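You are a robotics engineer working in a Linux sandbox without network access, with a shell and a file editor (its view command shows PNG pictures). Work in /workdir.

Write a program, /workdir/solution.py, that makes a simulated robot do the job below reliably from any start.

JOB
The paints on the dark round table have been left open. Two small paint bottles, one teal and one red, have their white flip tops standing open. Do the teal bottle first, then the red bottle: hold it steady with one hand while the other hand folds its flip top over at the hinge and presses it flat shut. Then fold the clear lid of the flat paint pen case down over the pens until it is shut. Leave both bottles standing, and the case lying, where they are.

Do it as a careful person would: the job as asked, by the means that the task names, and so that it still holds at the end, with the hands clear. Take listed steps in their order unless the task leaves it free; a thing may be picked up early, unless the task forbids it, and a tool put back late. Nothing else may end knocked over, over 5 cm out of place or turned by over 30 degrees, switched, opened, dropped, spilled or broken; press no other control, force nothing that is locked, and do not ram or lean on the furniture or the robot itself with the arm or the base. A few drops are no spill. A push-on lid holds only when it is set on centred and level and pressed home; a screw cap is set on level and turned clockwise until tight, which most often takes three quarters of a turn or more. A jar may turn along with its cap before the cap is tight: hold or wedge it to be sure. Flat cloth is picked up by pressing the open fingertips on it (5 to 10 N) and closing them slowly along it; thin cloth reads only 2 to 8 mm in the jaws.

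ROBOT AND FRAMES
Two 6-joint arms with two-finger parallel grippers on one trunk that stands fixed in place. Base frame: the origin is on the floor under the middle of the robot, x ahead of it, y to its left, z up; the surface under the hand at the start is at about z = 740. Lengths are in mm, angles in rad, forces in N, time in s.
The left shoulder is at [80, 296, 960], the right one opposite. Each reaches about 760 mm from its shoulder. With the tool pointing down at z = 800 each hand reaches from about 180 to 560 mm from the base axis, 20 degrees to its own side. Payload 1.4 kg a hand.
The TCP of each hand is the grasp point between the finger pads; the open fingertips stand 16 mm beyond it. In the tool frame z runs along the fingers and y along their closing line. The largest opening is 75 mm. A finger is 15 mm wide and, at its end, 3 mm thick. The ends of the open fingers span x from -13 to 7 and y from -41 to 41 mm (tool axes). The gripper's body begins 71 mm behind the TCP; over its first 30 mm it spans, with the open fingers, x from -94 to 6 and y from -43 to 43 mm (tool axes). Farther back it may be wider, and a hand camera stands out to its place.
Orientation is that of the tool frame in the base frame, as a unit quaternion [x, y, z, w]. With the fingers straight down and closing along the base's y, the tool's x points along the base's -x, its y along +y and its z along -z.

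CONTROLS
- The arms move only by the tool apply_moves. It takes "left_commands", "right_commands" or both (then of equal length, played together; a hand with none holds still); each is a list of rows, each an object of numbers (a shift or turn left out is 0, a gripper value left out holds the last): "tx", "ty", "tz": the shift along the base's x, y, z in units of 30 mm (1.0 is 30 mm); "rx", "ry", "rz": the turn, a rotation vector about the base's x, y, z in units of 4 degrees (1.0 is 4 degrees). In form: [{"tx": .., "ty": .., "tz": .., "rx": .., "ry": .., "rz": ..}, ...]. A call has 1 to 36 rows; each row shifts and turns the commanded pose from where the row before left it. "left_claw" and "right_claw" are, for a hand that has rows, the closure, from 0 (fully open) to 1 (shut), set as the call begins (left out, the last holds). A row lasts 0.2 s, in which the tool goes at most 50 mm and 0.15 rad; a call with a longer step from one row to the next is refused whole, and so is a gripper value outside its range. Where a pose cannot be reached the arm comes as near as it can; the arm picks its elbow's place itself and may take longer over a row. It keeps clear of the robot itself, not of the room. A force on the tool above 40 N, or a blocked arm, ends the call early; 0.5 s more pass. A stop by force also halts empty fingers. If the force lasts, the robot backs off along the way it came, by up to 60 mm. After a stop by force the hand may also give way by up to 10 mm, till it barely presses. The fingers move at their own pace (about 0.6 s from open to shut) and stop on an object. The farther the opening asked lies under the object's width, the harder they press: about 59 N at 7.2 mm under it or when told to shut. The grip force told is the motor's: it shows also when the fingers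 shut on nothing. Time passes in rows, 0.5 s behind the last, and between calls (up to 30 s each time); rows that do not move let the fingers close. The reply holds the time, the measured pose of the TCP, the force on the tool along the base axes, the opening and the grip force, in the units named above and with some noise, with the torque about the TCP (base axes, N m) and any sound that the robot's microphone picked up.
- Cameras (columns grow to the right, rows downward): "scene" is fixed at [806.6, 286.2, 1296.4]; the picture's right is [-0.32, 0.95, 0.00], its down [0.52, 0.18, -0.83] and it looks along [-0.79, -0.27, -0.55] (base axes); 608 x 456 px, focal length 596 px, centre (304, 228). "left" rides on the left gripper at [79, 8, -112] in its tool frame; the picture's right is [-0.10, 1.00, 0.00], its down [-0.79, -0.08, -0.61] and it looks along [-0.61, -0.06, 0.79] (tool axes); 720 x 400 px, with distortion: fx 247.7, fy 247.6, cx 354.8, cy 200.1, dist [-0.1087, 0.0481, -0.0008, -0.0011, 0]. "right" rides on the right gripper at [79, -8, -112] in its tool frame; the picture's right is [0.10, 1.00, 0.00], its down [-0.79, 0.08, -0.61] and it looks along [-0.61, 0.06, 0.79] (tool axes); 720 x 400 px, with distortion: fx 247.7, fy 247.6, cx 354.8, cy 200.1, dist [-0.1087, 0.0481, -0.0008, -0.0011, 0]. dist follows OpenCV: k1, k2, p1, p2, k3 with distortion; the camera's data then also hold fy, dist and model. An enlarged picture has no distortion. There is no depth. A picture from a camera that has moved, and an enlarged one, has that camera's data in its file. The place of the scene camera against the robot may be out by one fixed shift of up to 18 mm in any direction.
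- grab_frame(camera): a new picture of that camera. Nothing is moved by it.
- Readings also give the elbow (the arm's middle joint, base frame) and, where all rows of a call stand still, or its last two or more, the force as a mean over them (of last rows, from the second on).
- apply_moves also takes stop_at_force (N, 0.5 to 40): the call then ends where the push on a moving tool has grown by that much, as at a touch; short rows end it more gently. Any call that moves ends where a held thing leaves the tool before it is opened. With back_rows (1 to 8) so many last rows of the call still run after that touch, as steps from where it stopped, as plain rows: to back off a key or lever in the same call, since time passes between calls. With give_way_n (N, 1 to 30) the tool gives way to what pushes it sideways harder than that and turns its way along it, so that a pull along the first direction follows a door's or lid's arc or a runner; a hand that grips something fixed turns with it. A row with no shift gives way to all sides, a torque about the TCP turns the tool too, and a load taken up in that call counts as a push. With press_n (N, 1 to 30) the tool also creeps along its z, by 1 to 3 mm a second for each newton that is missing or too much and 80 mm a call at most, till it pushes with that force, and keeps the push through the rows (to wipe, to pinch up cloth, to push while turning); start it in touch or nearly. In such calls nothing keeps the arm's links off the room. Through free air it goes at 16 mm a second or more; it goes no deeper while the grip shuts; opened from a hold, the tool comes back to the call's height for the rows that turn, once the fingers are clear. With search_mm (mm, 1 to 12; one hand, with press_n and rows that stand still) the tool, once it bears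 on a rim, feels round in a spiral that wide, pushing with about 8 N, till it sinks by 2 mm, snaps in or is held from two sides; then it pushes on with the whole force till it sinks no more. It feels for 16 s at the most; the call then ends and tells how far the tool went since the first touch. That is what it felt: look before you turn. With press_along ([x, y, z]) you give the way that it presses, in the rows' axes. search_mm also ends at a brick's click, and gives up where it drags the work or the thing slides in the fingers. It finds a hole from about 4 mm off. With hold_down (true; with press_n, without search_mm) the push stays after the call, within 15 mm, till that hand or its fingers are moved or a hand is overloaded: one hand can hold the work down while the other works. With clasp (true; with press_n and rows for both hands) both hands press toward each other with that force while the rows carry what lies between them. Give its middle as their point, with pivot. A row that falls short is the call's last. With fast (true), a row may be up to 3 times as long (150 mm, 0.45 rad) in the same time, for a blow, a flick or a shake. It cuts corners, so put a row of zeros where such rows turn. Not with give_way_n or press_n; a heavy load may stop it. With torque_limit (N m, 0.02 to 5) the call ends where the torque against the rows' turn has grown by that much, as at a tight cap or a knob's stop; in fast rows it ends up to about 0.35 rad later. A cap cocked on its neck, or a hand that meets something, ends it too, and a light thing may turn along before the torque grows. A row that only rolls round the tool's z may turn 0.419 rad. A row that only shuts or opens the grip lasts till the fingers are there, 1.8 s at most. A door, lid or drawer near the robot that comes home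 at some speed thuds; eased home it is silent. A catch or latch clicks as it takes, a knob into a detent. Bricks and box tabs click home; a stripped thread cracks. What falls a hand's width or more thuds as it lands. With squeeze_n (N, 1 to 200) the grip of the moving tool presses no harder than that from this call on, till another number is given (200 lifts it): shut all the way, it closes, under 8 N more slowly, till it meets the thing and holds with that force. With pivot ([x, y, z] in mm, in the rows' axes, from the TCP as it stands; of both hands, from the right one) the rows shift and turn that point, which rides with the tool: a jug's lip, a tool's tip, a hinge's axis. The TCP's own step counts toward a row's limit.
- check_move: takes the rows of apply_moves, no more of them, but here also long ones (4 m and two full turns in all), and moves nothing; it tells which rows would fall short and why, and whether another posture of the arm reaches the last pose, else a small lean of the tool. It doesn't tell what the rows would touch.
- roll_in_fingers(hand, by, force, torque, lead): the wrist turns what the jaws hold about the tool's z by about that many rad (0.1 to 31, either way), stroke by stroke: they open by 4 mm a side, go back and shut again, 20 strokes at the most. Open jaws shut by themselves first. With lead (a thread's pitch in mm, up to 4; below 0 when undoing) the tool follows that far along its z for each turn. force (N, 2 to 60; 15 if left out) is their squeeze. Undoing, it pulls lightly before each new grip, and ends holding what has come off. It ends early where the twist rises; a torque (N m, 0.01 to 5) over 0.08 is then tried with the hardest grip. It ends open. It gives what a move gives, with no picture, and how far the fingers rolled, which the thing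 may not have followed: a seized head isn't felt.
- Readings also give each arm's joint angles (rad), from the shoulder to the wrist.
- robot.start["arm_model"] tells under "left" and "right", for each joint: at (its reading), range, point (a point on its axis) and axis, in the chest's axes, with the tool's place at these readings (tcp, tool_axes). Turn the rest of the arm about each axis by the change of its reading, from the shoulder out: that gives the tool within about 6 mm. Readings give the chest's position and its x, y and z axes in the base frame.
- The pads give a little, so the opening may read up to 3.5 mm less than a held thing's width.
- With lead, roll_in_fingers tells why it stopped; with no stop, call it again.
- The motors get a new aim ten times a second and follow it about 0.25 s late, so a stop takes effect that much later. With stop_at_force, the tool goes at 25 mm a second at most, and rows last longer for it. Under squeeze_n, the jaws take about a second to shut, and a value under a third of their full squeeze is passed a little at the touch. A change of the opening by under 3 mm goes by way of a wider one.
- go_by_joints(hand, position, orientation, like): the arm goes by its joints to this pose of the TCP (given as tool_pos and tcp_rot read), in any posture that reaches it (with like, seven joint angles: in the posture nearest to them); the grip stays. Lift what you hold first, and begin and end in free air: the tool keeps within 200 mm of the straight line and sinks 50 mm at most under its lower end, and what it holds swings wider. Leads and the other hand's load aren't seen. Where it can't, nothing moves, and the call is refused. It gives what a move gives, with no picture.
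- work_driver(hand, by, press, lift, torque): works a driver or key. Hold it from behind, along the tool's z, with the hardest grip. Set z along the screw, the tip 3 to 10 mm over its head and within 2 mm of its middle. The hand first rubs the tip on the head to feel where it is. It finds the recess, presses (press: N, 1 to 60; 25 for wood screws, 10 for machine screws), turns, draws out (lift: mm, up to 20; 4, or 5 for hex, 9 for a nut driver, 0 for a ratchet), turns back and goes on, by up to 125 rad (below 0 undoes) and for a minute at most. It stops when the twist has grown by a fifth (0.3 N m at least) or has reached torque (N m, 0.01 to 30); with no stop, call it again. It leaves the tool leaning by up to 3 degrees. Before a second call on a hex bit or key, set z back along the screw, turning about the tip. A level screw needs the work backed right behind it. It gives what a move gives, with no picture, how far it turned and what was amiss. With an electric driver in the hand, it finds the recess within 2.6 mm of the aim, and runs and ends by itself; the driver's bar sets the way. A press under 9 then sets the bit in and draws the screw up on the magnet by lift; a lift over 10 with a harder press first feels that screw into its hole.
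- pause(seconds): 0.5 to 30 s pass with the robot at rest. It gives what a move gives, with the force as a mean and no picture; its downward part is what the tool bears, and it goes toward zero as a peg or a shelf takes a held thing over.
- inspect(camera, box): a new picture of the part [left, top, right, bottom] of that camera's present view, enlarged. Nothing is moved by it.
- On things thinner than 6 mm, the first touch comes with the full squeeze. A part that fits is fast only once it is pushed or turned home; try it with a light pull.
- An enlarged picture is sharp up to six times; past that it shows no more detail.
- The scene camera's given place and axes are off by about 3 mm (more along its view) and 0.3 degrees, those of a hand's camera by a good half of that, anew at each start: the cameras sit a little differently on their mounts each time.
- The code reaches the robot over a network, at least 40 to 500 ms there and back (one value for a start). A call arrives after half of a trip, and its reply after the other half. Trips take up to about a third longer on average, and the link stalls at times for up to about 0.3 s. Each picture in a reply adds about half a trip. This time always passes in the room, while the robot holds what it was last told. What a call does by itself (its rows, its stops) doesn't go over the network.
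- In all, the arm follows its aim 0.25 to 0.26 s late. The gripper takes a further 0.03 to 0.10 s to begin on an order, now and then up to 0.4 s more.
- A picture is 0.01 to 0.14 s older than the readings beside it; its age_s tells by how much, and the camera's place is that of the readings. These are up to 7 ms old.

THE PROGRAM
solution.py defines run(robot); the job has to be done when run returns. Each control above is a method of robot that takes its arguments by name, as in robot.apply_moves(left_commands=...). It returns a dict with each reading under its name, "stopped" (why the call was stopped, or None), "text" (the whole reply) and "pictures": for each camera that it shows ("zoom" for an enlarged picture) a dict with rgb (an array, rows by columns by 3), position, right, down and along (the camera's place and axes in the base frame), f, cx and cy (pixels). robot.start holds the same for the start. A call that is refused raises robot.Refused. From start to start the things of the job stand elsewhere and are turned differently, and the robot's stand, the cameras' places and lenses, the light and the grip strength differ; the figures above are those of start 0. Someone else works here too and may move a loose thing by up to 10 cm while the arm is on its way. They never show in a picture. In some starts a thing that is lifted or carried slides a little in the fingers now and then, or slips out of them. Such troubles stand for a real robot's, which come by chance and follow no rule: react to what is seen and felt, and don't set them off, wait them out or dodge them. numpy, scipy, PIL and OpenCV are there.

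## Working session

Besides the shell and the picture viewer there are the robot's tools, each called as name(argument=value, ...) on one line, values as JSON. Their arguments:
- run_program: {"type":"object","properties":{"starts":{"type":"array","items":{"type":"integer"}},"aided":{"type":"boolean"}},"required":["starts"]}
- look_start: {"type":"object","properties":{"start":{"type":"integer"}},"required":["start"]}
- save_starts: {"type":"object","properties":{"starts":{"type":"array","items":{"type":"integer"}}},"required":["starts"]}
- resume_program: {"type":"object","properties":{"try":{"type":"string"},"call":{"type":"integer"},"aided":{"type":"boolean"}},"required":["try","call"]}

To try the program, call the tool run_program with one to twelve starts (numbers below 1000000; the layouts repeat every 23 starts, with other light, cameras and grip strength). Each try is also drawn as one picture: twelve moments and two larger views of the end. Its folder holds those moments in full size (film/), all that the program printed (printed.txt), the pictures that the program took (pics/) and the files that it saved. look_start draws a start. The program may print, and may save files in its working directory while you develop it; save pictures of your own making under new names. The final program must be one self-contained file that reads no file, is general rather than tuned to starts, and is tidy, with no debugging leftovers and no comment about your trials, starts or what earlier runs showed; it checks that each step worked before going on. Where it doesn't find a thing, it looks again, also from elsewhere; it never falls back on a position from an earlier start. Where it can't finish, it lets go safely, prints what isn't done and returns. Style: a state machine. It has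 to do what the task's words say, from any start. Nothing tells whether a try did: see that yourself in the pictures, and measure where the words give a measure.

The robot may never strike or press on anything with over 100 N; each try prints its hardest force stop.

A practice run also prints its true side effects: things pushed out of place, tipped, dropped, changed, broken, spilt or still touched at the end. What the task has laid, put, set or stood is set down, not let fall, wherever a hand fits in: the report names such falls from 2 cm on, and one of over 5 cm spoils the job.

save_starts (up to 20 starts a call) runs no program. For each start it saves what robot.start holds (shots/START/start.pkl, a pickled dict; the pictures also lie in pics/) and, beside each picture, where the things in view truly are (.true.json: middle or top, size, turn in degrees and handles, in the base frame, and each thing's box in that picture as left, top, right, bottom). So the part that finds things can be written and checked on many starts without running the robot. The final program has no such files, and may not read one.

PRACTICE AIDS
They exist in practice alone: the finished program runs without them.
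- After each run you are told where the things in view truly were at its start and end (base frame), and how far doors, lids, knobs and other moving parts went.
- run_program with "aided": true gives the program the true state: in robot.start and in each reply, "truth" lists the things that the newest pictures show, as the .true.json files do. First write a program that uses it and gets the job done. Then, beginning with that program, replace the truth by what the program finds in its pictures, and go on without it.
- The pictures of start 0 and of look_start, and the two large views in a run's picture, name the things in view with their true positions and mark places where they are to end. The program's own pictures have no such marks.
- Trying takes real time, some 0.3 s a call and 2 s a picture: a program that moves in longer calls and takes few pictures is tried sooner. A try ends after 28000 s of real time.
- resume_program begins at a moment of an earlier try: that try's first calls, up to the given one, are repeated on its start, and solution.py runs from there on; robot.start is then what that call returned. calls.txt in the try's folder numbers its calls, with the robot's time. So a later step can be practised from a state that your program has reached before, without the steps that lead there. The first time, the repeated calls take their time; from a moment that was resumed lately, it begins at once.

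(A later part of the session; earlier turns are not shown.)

```bash
cd /workdir; cat src/4_arm.py src/5_plan.py
```

```text
# ---------------------------------------------------------------- the arms

TIP, EYE = np.array([1.0, 0.0, 16.0]), np.array([79.0, 0.0, -112.0])
BEAM, POLE = box((-70, -421, 806), (168, 421, 869)), box((-25, -25, 869), (25, 25, 1500))
FINGER_SPHERES = 46

Body = namedtuple("Body", "centres radii room")


def tool_rot(facing, tilt=0.0, sway=0.0):
    """Fingers down with the camera toward the heading `facing`; `tilt` swings the tips that way, `sway` to its left."""
    ahead = heading(facing)
    left = np.cross(UP, ahead)
    return turn(sway * ahead) @ turn(-tilt * left) @ np.array([ahead, -left, -UP]).T


def hand_spheres(gap):
    """Spheres (x, y, z, radius) that cover a hand in its tool frame; the fingers come first.

    They grow with their distance from the fingertips, since the hand's turn is known to a few degrees only.
    """
    finger = [(13.5, 2.5, (4.5, -3)), (5, 3, (4, -3, -9)), (-5, 4, (3, -6, -15)), (-16, 6, (1, -11, -22)),
              (-29, 9, (-2, -17, -31)), (-44, 12, (-5, -18, -31, -44)), (-61, 13, (-6, -24, -42, -61, -80))]
    out = [(x, s * (gap / 2 + r - 0.5), z, r) for z, r, xs in finger for x in xs for s in (-1, 1)]
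    out += [(x, y, -76, 10) for x in (-3, -85) for y in (-38, -19, 0, 19, 38)]
    out += [(x, y, -76, 10) for x in (-24, -44, -64) for y in (-38, 38)]
    out += [(-44, 0, z, 30) for z in (-100, -125, -150, -175)] + [(-80, 0, -96, 16)]
    out += [(x, 0, -128, 12) for x in (0, 22, 44, 66)] + [(91, y, -128, 15) for y in (-8, 8)]
    out = np.array(out, float)
    out[:, 3] += 0.05 * np.hypot(out[:, 0] - TIP[0], out[:, 2] - TIP[2])
    return out


class Arm:
    """Closed-form kinematics of one arm, taken from the robot's own model.  Poses may be stacked."""

    def __init__(self, start, side):
        model, joints = start["arm_model"][side], [0, 1, 3, 4, 5, 6]
        chest, origin = np.array(start["chest axes"]).T, np.array(start["chest position"])
        self.at, self.range = np.array(model["at"])[joints], np.array(model["range"])[joints]
        self.point = np.array(model["point"])[joints] @ chest.T + origin
        self.axis = unit(np.array(model["axis"])[joints] @ chest.T)
        self.home = Pose(chest @ model["tcp"] + origin,
                         Rotation.from_matrix(chest @ np.array(model["tool_axes"]).T).as_matrix())
        point = self.point
        wrist = point[5] + self.axis[5] * ((point[4] - point[5]) @ self.axis[5])
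        self.wrist = (wrist - self.home.pos) @ self.home.rot
        self.offset = np.linalg.norm((point[1] - point[0])[:2])
        self.lengths = np.linalg.norm([point[2] - point[1], point[3] - point[2], wrist - point[3]], axis=1)
        self.zero = self.solve(self.home)[0]
        self.sign = np.sign(np.diag(self.solve(self.forward(self.at + 0.05 * np.eye(6)))[0] - self.zero))

    def forward(self, angles):
        rot, shift = np.eye(3), np.zeros(3)
        for point, axis, angle in zip(self.point, self.axis, (angles - self.at).T):
            step = turn(angle[:, None] * axis)
            shift, rot = shift + rotate(rot, point - step @ point), rot @ step
        return Pose(rot @ self.home.pos + shift, rot @ self.home.rot)

    def solve(self, pose):
        """The arm's angles by its geometry, the reach to spare, and the places of its joints."""
        upper, fore, link = self.lengths
        wrist = pose.pos + pose.rot @ self.wrist
        out = unit((wrist - self.point[0]) * [1, 1, 0])
        aside = np.cross(UP, out)
        swing = dot(pose.rot[..., 2], aside)
        along = unit(pose.rot[..., 2] - aside * swing[..., None])
        bulge, knuckle = np.cross(along, aside), wrist - link * along
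        shoulder = self.point[0] * [1, 1, 0] + self.offset * out + UP * self.point[1][2]
        reach, height = dot(knuckle - shoulder, out), (knuckle - shoulder)[..., 2]
        span = np.hypot(reach, height)
        rise = np.arctan2(height, reach) + np.arccos(np.clip((upper ** 2 + span ** 2 - fore ** 2) / (2 * upper * span), -1, 1))
        elbow = shoulder + upper * (out * np.cos(rise)[..., None] + UP * np.sin(rise)[..., None])
        fall = np.arctan2(height - upper * np.sin(rise), reach - upper * np.cos(rise))
        pitch = np.arctan2(along[..., 2], dot(along, out))
        angles = np.stack([np.arctan2(out[..., 1], out[..., 0]), rise, fall - rise,
                           (pitch - fall + np.pi) % (2 * np.pi) - np.pi, np.arcsin(np.clip(swing, -1, 1)),
                           np.arctan2(dot(pose.rot[..., 1], bulge), -dot(pose.rot[..., 0], bulge))], -1)
        return angles, upper + fore - span, (elbow, knuckle, wrist, bulge)

    def inverse(self, pose):
        return self.at + self.sign * (self.solve(pose)[0] - self.zero)

    def body(self, pose, gap):
        """Spheres that cover hand and forearm, and the least room (rad) that a joint has left."""
        angles, (_, spare, (elbow, knuckle, wrist, bulge)) = self.inverse(pose), self.solve(pose)
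        room = np.minimum(np.minimum(angles - self.range[:, 0], self.range[:, 1] - angles).min(-1), (spare - 8) / 100)
        hand = hand_spheres(gap)
        links = [wrist + 45 * bulge, (wrist + knuckle) / 2 + 35 * bulge, knuckle]
        links += [knuckle + t * (elbow - knuckle) + 20 * UP for t in (0.2, 0.4, 0.6, 0.8, 1.0)]
        centres = pose.pos[..., None, :] + hand[:, :3] @ np.swapaxes(pose.rot, -1, -2)
        return Body(np.concatenate([centres, np.stack(links, -2)], -2), np.r_[hand[:, 3], [48] * len(links)], room)


def clearance(body, floor=TABLE, things=()):
    """The least distance of a body from a level floor, the robot's stand and the things."""
    points = body.centres
    gaps = [points[..., 2] - floor, solid_distance(points, BEAM), solid_distance(points, POLE, True)]
    return (np.min(gaps + [thing.distance(points) for thing in things], 0) - body.radii).min(-1)


def separation(centres, radii, other):
    """The least distance of sets of spheres from one other body."""
    middle = other.centres[0]
    a, b = (centres - middle).astype(np.float32), (other.centres - middle).astype(np.float32)
    squares = dot(a, a)[..., None] + dot(b, b) - 2 * a @ b.T
    return ((np.sqrt(np.maximum(squares, 0)) - other.radii.astype(np.float32)).min(-1) - radii).min(-1)


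# ---------------------------------------------------------------- planning

# Grips as tilt (degrees) and height: with the camera on top, or, at some extra cost, underneath.
GRIPS = ((37, 60), (42, 60), (46, 56), (46, 62), (50, 58), (50, 63), (54, 63), (58, 65), (-55, 54), (-60, 60), (-64, 65))
OPENING, HELD_GAP = 64.0, 31.5

Hold = namedtuple("Hold", "cost side way body")
Push = namedtuple("Push", "cost side way")


def shortfall(room, wanted):
    """A cost that grows as the room falls under what is wanted, and forbids what leaves next to none."""
    return 2 * np.maximum(wanted - room, 0) ** 2 / wanted + np.where(room < 2, np.inf, 0)


def is_near(pose, other, distance=40.0, angle=0.25):
    return ((np.linalg.norm(pose.pos - other.pos, axis=-1) < distance)
            & (np.sum(pose.rot * other.rot, (-1, -2)) > 1 + 2 * math.cos(angle)))


def lowest(spheres, rots):
    """How high the lowest of a hand's spheres reaches, from the TCP."""
    return (rots[..., 2, :] @ spheres[:, :3].T - spheres[:, 3]).min(-1)


def along(points, rots):
    return Pose(points, np.broadcast_to(rots[..., None, :, :], points.shape + (3,)))


def hold_options(arm, side, now, bottle, others, clutter):
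    """Slanting grips on the bottle's body; a way runs from above the things to the grip."""
    grips = [(tool_rot(*np.radians([facing, tilt])), height) for facing in range(0, 360, 6) for tilt, height in GRIPS]
    rots, heights = map(np.array, zip(*grips))
    fingers, level = rots[..., 2], unit(rots[..., 2] * [1, 1, 0])
    grip, drop = bottle.foot + np.outer(heights, UP) - 3 * level, lowest(hand_spheres(OPENING), rots)
    high = grip - 90 * fingers
    high[:, 2] = SKY + 5 - drop
    way = along(np.stack([high, (high + grip - 45 * fingers) / 2, grip - 45 * fingers, grip - 22 * fingers, grip], 1), rots)
    body = arm.body(way, OPENING)
    lid_gaps = np.min([bottle.but(lid=share * bottle.lid).distance(body.centres, ("lid", "tab"))
                       for share in (1, 0.6, 0.3, 0)], 0)
    heel = (grip - 105 * level)[:, None] * [1, 1, 0] + table_grid((0, 0), (25, 25), 25)
    costs = (shortfall(clearance(body).min(1), 26) + shortfall(clearance(body, 0, others).min(1), 30)
             + shortfall((lid_gaps - body.radii).min((1, 2)), 12) + 15 * (rots[:, 2, 0] < 0)
             + shortfall(150 * body.room.min(1), 24) + 30 * clutter(heel) * ramp(heights + drop, 50, 10)
             + 10 * ~is_near(Pose(high, rots), now))
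    return [Hold(costs[i], side, Pose(way.pos[i], way.rot[i]), arm.body(Pose(grip[i], rots[i]), HELD_GAP))
            for i in np.nonzero(np.isfinite(costs))[0]]


def stroke(thing, rots, offset):
    """Ways of the shut fingers: a place to look from, down behind the lid, and over the hinge onto the shut lid.

    Also gives how far the fingers reach ahead of their tip where they meet the lid.
    """
    ahead, aside, _ = thing.rot.T
    fingers = hand_spheres(0)[:FINGER_SPHERES] - np.r_[TIP, 0]
    low, centres = lowest(fingers, rots), fingers[:, :3] @ np.swapaxes(rots, -1, -2)
    lid = thing.but(lid=max(thing.lid, thing.OPEN)).place("tab", thing.PARTS["tab"]) - thing.pivot
    start, top = thing.STROKE[0][1], lid[:, 2].max()
    beside_lid = start - low[:, None] + centres[..., 2] - fingers[:, 3] < top + 4
    lead = np.where(beside_lid, centres @ ahead + fingers[:, 3], 0).max(1)
    behind = (lid @ ahead).min() - lead - thing.MARGIN
    steps = [(behind, top + 14, 1), (behind, start, 1)] + thing.STROKE
    tips = [thing.pivot + np.outer(forward, ahead) + np.outer(height - low, UP) + share * offset * aside
            for forward, height, share in steps]
    look = thing.centre - rots @ thing.VIEW
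    look[:, 2] = np.maximum(look[:, 2], SKY + 10 - lowest(hand_spheres(0), rots))
    return along(np.stack([look] + [tip - rots @ TIP for tip in tips], 1), rots), lead


class Pushes:
    """All the strokes by which one hand can fold a lid, each with its cost."""

    ROTS = np.array([tool_rot(*np.radians([facing, tilt, sway])) for facing in range(0, 360, 15)
                     for tilt in (-45, -30, -15, 0, 12, 24) for sway in range(-48, 49, 12) if math.hypot(tilt, sway) < 51])

    def __init__(self, arm, side, now, thing, others):
        rots = self.ROTS[arm.body(Pose(thing.pivot + 30 * UP, self.ROTS), 0).room > 0]
        ways, leads = zip(*(stroke(thing, rots, offset) for offset in thing.OFFSETS))
        self.side, self.way = side, Pose(*map(np.concatenate, zip(*ways)))
        look = Pose(self.way.pos[:, 0], self.way.rot[:, 0])
        self.body = arm.body(self.way, 0)
        shares = np.linspace(0.2, 0.9, 8)
        self.sight = thing.centre + shares[:, None] * (look.pos + look.rot @ EYE - thing.centre)[:, None]
        self.sight_radii = 28 * (1 - shares)
        blocked = np.min([each.distance(self.sight) for each in [thing, *others]], (0, 2)) < 6
        self.costs = (0.25 * np.degrees(np.arccos(-np.clip(look.rot[:, 2, 2], -1, 1))) + 1.2 * np.concatenate(leads)
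                      + 0.1 * np.repeat(np.abs(thing.OFFSETS), len(rots)) + 15 * blocked
                      + shortfall(clearance(self.body, TABLE - 20, others).min(1), 26)
                      + shortfall(150 * self.body.room.min(1), 24) + 8 * ~is_near(look, now, angle=0.12))

    def best(self, other, limit=np.inf):
        """The cheapest stroke beside the other arm's body, if there is one under the limit."""
        chosen = np.nonzero(self.costs < limit)[0]
        if not len(chosen):
            return None
        gaps = separation(self.body.centres[chosen], self.body.radii, other).min(1)
        hidden = ramp(separation(self.sight[chosen], self.sight_radii, other), 5, -15)
        costs = self.costs[chosen] + shortfall(gaps, 28) + 20 * hidden
        i = chosen[costs.argmin()]
        return Push(costs.min(), self.side, Pose(self.way.pos[i], self.way.rot[i])) if costs.min() < limit else None


def best_hold(holds, pushes):
    """The grip that, together with the other hand's best stroke beside it, costs least."""
    best, limit = None, np.inf
    for hold in sorted(holds, key=lambda hold: hold.cost):
        push = pushes[OTHER[hold.side]].best(hold.body, limit - hold.cost)
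        if push:
            best, limit = hold, hold.cost + push.cost
    return best


def route(arm, start, goal, gap, other):
    """Poses along a way in joint space that keeps above the things and off the other arm, or None."""
    ends = arm.inverse(stacked([start, goal]))

    def path(vias):
        corners = [ends[0], *vias, ends[1]]
        return np.vstack([np.linspace(a, b, int(np.linalg.norm(b - a) / 0.08) + 2)[1:] for a, b in zip(corners, corners[1:])])

    def cost(angles):
        body = arm.body(arm.forward(angles), gap)
        room = np.minimum(clearance(body, SKY - 25), separation(body.centres, body.radii, other))
        return np.sum(np.maximum(28 - room, 0) ** 2) / 30 + len(angles) + (np.inf if room[3:].min(initial=99) < 0 else 0)

    options, chance = [path([])], np.random.default_rng(1)
    if cost(options[0]) > len(options[0]) + 8:
        for _ in range(120):
            vias = ends[0] + np.sort(chance.random((chance.integers(1, 3), 1)), 0) * (ends[1] - ends[0])
            vias += chance.normal(0, chance.uniform(0.05, 0.35), vias.shape)
            options.append(path(np.clip(vias, arm.range[:, 0] + 0.08, arm.range[:, 1] - 0.08)))
    best = min(options, key=cost)
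    return [Pose(*pose) for pose in zip(*arm.forward(best))] if np.isfinite(cost(best)) else None
```

```bash
cd /workdir; cat src/6_rig.py src/7_job.py
```

```text
# ---------------------------------------------------------------- moving and looking

class Rig:
    """The robot's controls in terms of poses.  The arms are soft, so their commanded poses are kept track of."""

    def __init__(self, robot):
        self.robot, self.reading = robot, robot.start
        self.arms = {side: Arm(robot.start, side) for side in SIDES}
        self.command = {side: self.pose(side) for side in SIDES}
        self.start_pose = dict(self.command)

    def pose(self, side):
        return Pose(np.array(self.reading[f"{side}_tool_pos"], float),
                    Rotation.from_quat(self.reading[f"{side}_tcp_rot"]).as_matrix())

    def gap(self, side):
        return self.reading[f"{side}_finger_gap"]

    def body(self, side):
        return self.arms[side].body(self.pose(side), self.gap(side))

    def play(self, side, poses, step=30.0, gap=None, rest=0, pressing=False, **options):
        """Command the hand through the poses, `step` mm a row at most; tells whether a click was heard."""
        rows, last, clicked = [], self.command[side], False
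        for pose in poses:
            shift, twist = pose.pos - last.pos, turn_between(last.rot, pose.rot)
            count = int(max(np.linalg.norm(shift) / step, np.linalg.norm(twist) / 0.13)) + 1
            values = np.r_[shift / 30, np.degrees(twist) / 4] / count
            rows += [dict(zip(("tx", "ty", "tz", "rx", "ry", "rz"), values.tolist()))] * count
            last = pose
        rows += [{"tx": 0.0}] * rest
        if gap is not None:
            options[f"{side}_claw"] = 1 - gap / 75
        for first in range(0, len(rows), 36):
            try:
                self.reading = self.robot.apply_moves(**{f"{side}_commands": rows[first:first + 36]}, **options)
            except self.robot.Refused as refusal:
                self.lose_track(side, f"a move was refused: {refusal}")
            if self.reading["stopped"]:
                self.lose_track(side, f"a move was stopped: {self.reading['stopped']}")
            clicked |= "click" in str(self.reading.get("heard"))
        self.command[side] = last
        if not pressing and not is_near(self.pose(side), last, 32, 0.2):
            self.lose_track(side, "a hand did not get where it was sent")
        return clicked

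    def lose_track(self, side, reason):
        self.command[side] = self.pose(side)
        raise Setback(reason)

    def reach(self, side, goal, step=8.0, tolerance=1.5, tries=3):
        """Go straight to a pose, and make up for the arm's sag and friction by its readings."""
        clicked = False
        for _ in range(tries):
            miss = goal.pos - self.pose(side).pos
            clicked |= self.play(side, [Pose(self.command[side].pos + miss, goal.rot)], step)
            if np.linalg.norm(goal.pos - self.pose(side).pos) < tolerance:
                break
        return clicked

    def travel(self, side, goal, gap):
        """Go to a pose high over the table."""
        if is_near(self.command[side], goal, 3, 0.02) and abs(self.gap(side) - gap) < 5:
            return
        way = route(self.arms[side], self.command[side], goal, max(gap, self.gap(side)), self.body(OTHER[side]))
        if way is None:
            raise Setback("one arm is in the other's way")
        self.play(side, way, gap=gap, rest=1)

    def rise(self, side):
        """Lift the hand straight up till it is clear of the things."""
        now = self.pose(side)
        missing = SKY + 10 - now.pos[2] - lowest(hand_spheres(self.gap(side)), now.rot)
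        if missing > 15:
            self.play(side, [shifted(now, missing * UP)], 15)

    def bodies(self):
        return [self.body(side) for side in SIDES]

    def camera(self, name):
        """A camera where it is now."""
        camera = Camera(self.robot.start["pictures"][name], self.bodies())
        if name in SIDES:
            now, start = self.pose(name), self.start_pose[name]
            change = now.rot @ start.rot.T
            camera.position, camera.rot = now.pos + change @ (camera.position - start.pos), change @ camera.rot
        return camera

    def grab(self, camera):
        return Picture(self.robot.grab_frame(camera=camera)["pictures"][camera], self.bodies())

    def zoom(self, camera, thing, slack):
        """An enlarged picture of a thing, with `slack` mm of room around it."""
        room = slack * np.r_[np.eye(3), -np.eye(3)] * [1, 1, 0.5]
        part = self.camera(camera).box_round((thing.corners()[:, None] + room).reshape(-1, 3))
        return Picture(self.robot.inspect(camera=camera, box=part)["pictures"]["zoom"], self.bodies())
# ---------------------------------------------------------------- the job

NAMES = {"teal": "the teal bottle's flip top", "red": "the red bottle's flip top", "case": "the pen case's lid"}
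ATTEMPTS, PLANS, STROKES = 5, 5, 3

# Poses of the left hand, mirrored for the right one: TCP, then facing and tilt in degrees.
PARKED = ((250, 330, 1000), 180, -12)
LOOKOUTS = (((270, 150, 990), 180, -12), ((330, 290, 960), 130, -25), ((230, 70, 950), 190, -30), ((430, 230, 960), 90, -15))


def station(side, place):
    (x, y, z), facing, tilt = place
    sign = 1 if side == "left" else -1
    return Pose(np.array([x, sign * y, z], float), tool_rot(math.radians(sign * facing), math.radians(tilt)))


def first(way):
    return Pose(way.pos[0], way.rot[0])


class State(Enum):
    SURVEY = auto()
    REACH = auto()
    GRIP = auto()
    AIM = auto()
    FOLD = auto()
    CHECK = auto()
    RELEASE = auto()
    RECOVER = auto()
    END = auto()


class Job:
    """The state machine.  Each state is a method that returns the next state; a Setback leads to RECOVER."""

    def __init__(self, robot):
        self.rig = Rig(robot)
        self.todo = list(NAMES)
        self.things = {}  # where the things stand on the table
        self.seen = {}  # the thing being worked on, as each camera last saw it
        self.clutter = lambda points: 0
        self.hold = self.push = self.trouble = None
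        self.clicked = self.pressed = False
        self.attempts = self.plans = self.strokes = 0

    def run(self):
        steps = {State.SURVEY: self.survey, State.REACH: self.reach, State.GRIP: self.grip, State.AIM: self.aim,
                 State.FOLD: self.fold, State.CHECK: self.check, State.RELEASE: self.release, State.RECOVER: self.recover}
        state = State.SURVEY
        while state is not State.END:
            try:
                state = steps[state]()
            except Setback as setback:
                self.trouble, state = setback, State.RECOVER
        if self.todo:
            print(f"Not done: {', '.join(NAMES[name] for name in self.todo)} not shut; {self.trouble}.")
        else:
            print("Both flip tops and the pen case are shut.")

    @property
    def name(self):
        return self.todo[0]

    @property
    def thing(self):
        return self.things[self.name]

    @property
    def others(self):
        return [thing for name, thing in self.things.items() if name != self.name]

    def approach(self):
        """The state in which the work on the next thing begins."""
        self.hold = self.push = None
        self.plans = self.strokes = 0
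        if self.pressed and self.thing.lid < 5 * SHUT:
            self.todo.pop(0)
            self.attempts, self.clicked = 0, False
        self.pressed = False
        if not self.todo:
            return State.END
        if self.name not in self.things:
            return State.SURVEY
        return State.AIM if self.name == "case" else State.REACH

    # ------------------------------------------------------------ looking

    def find(self, camera, guesses):
        """The thing at the first of the guessed places where an enlarged picture shows it, or None."""
        for guess in guesses:
            fit = measure(self.rig.zoom(camera, guess, 28), guess)
            if fit.quality > TRUSTED:
                return fit.thing
        return None

    def observe(self, camera, names):
        """Look for things with one camera, first where they last stood, and note them; returns the names missed."""
        view, found, picture = self.rig.camera(camera), {}, None
        for name in names:
            known = self.things.get(name)
            in_view = known and view.shows(known.corners()).mean() > 0.3
            thing = self.find(camera, [known]) if in_view else None
            if not thing and (in_view or not known or name == self.name):
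                picture = picture or self.rig.grab(camera)
                guesses = [guess for _, guess in candidates(picture, name, *WORK_AREA, 4.0, 3)]
                thing = self.find(camera, [known.but(guess.foot) if known else guess for guess in guesses])
            if thing:
                found[name] = thing
        if found:
            self.note(camera, found, picture)
        return [name for name in names if name not in found]

    def note(self, camera, found, picture=None):
        """Take the things over as a camera saw them, without the lean that the error of its pose gives them."""
        lean = leaning(unit(np.sum([thing.rot[:, 2] for thing in found.values()], 0)))
        for name, thing in found.items():
            self.things[name] = thing.upright(lean, self.rig.pose(camera).pos if camera in SIDES else thing.centre)
        if self.name in found:
            self.seen[camera] = found[self.name]
            if picture:
                light, seen, placed = clutter_map(picture), self.seen[camera].centre, self.thing.centre
                self.clutter = lambda points: picture.share(light, seen + (points - placed) @ lean.T)

    def neighbours(self):
        return [other.name for other in self.others if other.distance(self.thing.corners()).min() < 130]

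    def look_closer(self, side):
        """Measure the thing again with a hand that has come nearer to it."""
        last = self.seen[side]
        fit = track(self.rig.zoom(side, last, 14), last)
        if fit.quality < TRUSTED or np.linalg.norm(fit.thing.centre - last.centre) > 20:
            raise Setback(f"{NAMES[self.name]} is no longer where it was seen")
        self.seen[side] = fit.thing

    def as_seen(self, side, way):
        """The poses that this hand must read in order to stand to the thing as the way was planned."""
        seen = self.seen[side]
        points = seen.centre + (way.pos - self.thing.centre) @ seen.lean.T
        for share in (1, 0.7, 0.4, 0):
            poses = Pose(points, turn(share * np.cross(UP, seen.rot[:, 2])) @ way.rot)
            if self.rig.arms[side].body(poses, 0).room.min() > 0.03:
                break
        return [Pose(*pose) for pose in zip(*poses)]

    # ------------------------------------------------------------ planning

    def pushes(self, side):
        return Pushes(self.rig.arms[side], side, self.rig.pose(side), self.thing, self.others)

    def count_plan(self, plan):
        self.plans += 1
        if plan is None or self.plans > PLANS:
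            raise Setback(f"the hands found no way to {NAMES[self.name]}")
        return plan

    def park(self, side):
        self.rig.rise(side)
        self.rig.travel(side, station(side, PARKED), 0)

    # ------------------------------------------------------------ the states

    def survey(self):
        """Find the things, from ever other places till all are found."""
        missing = list(NAMES)
        for i in range(len(LOOKOUTS)):
            for side in sorted(SIDES, key=lambda side: -abs(self.rig.pose(side).pos[1])):
                self.rig.travel(side, station(side, LOOKOUTS[(self.attempts + i) % len(LOOKOUTS)]), 0)
            for camera in SIDES + ("scene",):
                missing = self.observe(camera, missing)
                if not missing:
                    return self.approach()
        if self.name in missing:
            raise Setback(f"{NAMES[self.name]} was not found")
        return self.approach()

    def reach(self):
        """Bring the holding hand over the bottle, till the plan made from there needs no other place."""
        rig = self.rig
        holds = [hold for side in SIDES
                 for hold in hold_options(rig.arms[side], side, rig.pose(side), self.thing, self.others, self.clutter)]
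        last, self.hold = self.hold, self.count_plan(best_hold(holds, {side: self.pushes(side) for side in SIDES}))
        side = self.hold.side
        if last and last.side == side and is_near(rig.pose(side), first(self.hold.way)):
            return State.GRIP
        self.park(OTHER[side])
        rig.travel(side, first(self.hold.way), OPENING)
        if self.name in self.observe(side, [self.name] + self.neighbours()):
            raise Setback(f"{NAMES[self.name]} is no longer where it was seen")
        return State.REACH

    def grip(self):
        """Bring the open fingers round the bottle by sight, and shut them gently."""
        rig, side = self.rig, self.hold.side
        high = self.as_seen(side, self.hold.way)[0]
        if not is_near(rig.pose(side), high, 12, 0.12):
            rig.reach(side, high, 15, tries=1)
        for index in (2, 4):
            rig.reach(side, self.as_seen(side, self.hold.way)[index], 10, 3.0, 2)
            self.look_closer(side)
        goal = self.as_seen(side, self.hold.way)[-1]
        if not is_near(rig.pose(side), goal, 3):
            rig.reach(side, goal, 5, 2.0)
        rig.play(side, [Pose((rig.pose(side).pos + rig.command[side].pos) / 2, goal.rot)], gap=0, rest=7, squeeze_n=20)
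        if abs(rig.gap(side) - HELD_GAP) > 5:
            raise Setback(f"the fingers did not get hold of the {self.name} bottle")
        self.look_closer(side)
        self.note(side, {self.name: self.seen[side]})
        self.plans = 0
        return State.AIM

    def aim(self):
        """Bring the shut fingers of the free hand over the lid, till the plan made from there needs no other place."""
        rig = self.rig
        if self.hold:
            options = [self.pushes(OTHER[self.hold.side]).best(rig.body(self.hold.side))]
        else:
            options = [self.pushes(side).best(rig.arms[OTHER[side]].body(station(OTHER[side], PARKED), 0)) for side in SIDES]
        best = min(filter(None, options), key=lambda push: push.cost, default=None)
        last, self.push = self.push, self.count_plan(best)
        side = self.push.side
        if last and last.side == side and is_near(rig.pose(side), first(self.push.way), angle=0.12):
            return State.FOLD
        if not self.hold:
            self.park(OTHER[side])
        rig.travel(side, first(self.push.way), 0)
        if self.name in self.observe(side, [self.name] + ([] if self.hold else self.neighbours())):
            raise Setback(f"{NAMES[self.name]} is no longer where it was seen")
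        return State.AIM

    def fold(self):
        """Come down behind the lid, sweep it over its hinge, press it home, and lift off straight."""
        rig, side = self.rig, self.push.side
        start = rig.pose(side)
        _, above, behind, *sweep = self.as_seen(side, self.push.way)
        rig.reach(side, above, 10, 2.0)
        rig.reach(side, behind, 6, 2.5, 2)
        clicked = any([rig.reach(side, pose, 5, tries=1) for pose in sweep])
        for _ in range(6):
            latched = clicked
            miss = np.clip(sweep[-1].pos - rig.pose(side).pos, -3, 3) * [0.5, 0.5, 0]
            clicked |= rig.play(side, [shifted(rig.command[side], miss - 6 * UP)], 3, pressing=True)
            if latched:
                break
        self.clicked |= clicked
        rig.play(side, [Pose(rig.pose(side).pos + 30 * UP, above.rot)], 10)
        rig.play(side, [Pose(np.r_[rig.command[side].pos[:2], start.pos[2]], above.rot), start], 15, rest=1)
        self.strokes += 1
        return State.CHECK

    def check(self):
        """A lid is shut if it has clicked and is not seen open, or if it is seen to lie flat after a second stroke."""
        side = self.push.side
        fit = read_lid(self.rig.zoom(side, self.seen[side], 16), self.seen[side])
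        angle = fit.thing.lid if fit.quality > TRUSTED else None
        if self.clicked:
            shut = angle is None or angle < (2 if self.strokes == 1 else 5) * SHUT
        else:
            shut = angle is not None and angle < SHUT and self.strokes > 1
        if shut:
            self.things[self.name], self.pressed = self.thing.but(lid=0.0), True
            return State.RELEASE
        if angle is None or self.strokes >= STROKES:
            self.things[self.name] = self.thing.but(lid=angle or 0.0)
            raise Setback(f"{NAMES[self.name]} did not stay shut")
        self.note(side, {self.name: fit.thing})
        self.plans = 0
        return State.AIM

    def release(self):
        """Take the hands away, and see that a bottle still stands."""
        self.park(self.push.side)
        if self.hold:
            side = self.hold.side
            self.let_go(side)
            if self.observe(side, [self.name]):
                raise Setback(f"the {self.name} bottle was not seen standing")
            self.park(side)
        return self.approach()

    def let_go(self, side):
        """Open the holding hand and draw it back the way it came."""
        rig = self.rig
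        rig.play(side, [], gap=OPENING, rest=5)
        now = rig.pose(side)
        if clearance(rig.body(side), SKY - 25) < 0:
            rig.play(side, [shifted(now, -45 * now.rot[:, 2]), Pose(first(self.hold.way).pos, now.rot)], 10, rest=1)

    def recover(self):
        """Get both hands clear, the free one first, and look afresh if there is an attempt left."""
        holder = self.hold.side if self.hold else None
        for side in sorted(SIDES, key=lambda side: side == holder):
            for move in (self.let_go, self.park) if side == holder else (self.park,):
                with suppress(Setback):
                    move(side)
        self.hold = self.push = None
        self.attempts += 1
        return State.SURVEY if self.attempts < ATTEMPTS else State.END


def run(robot):
    Job(robot).run()
```

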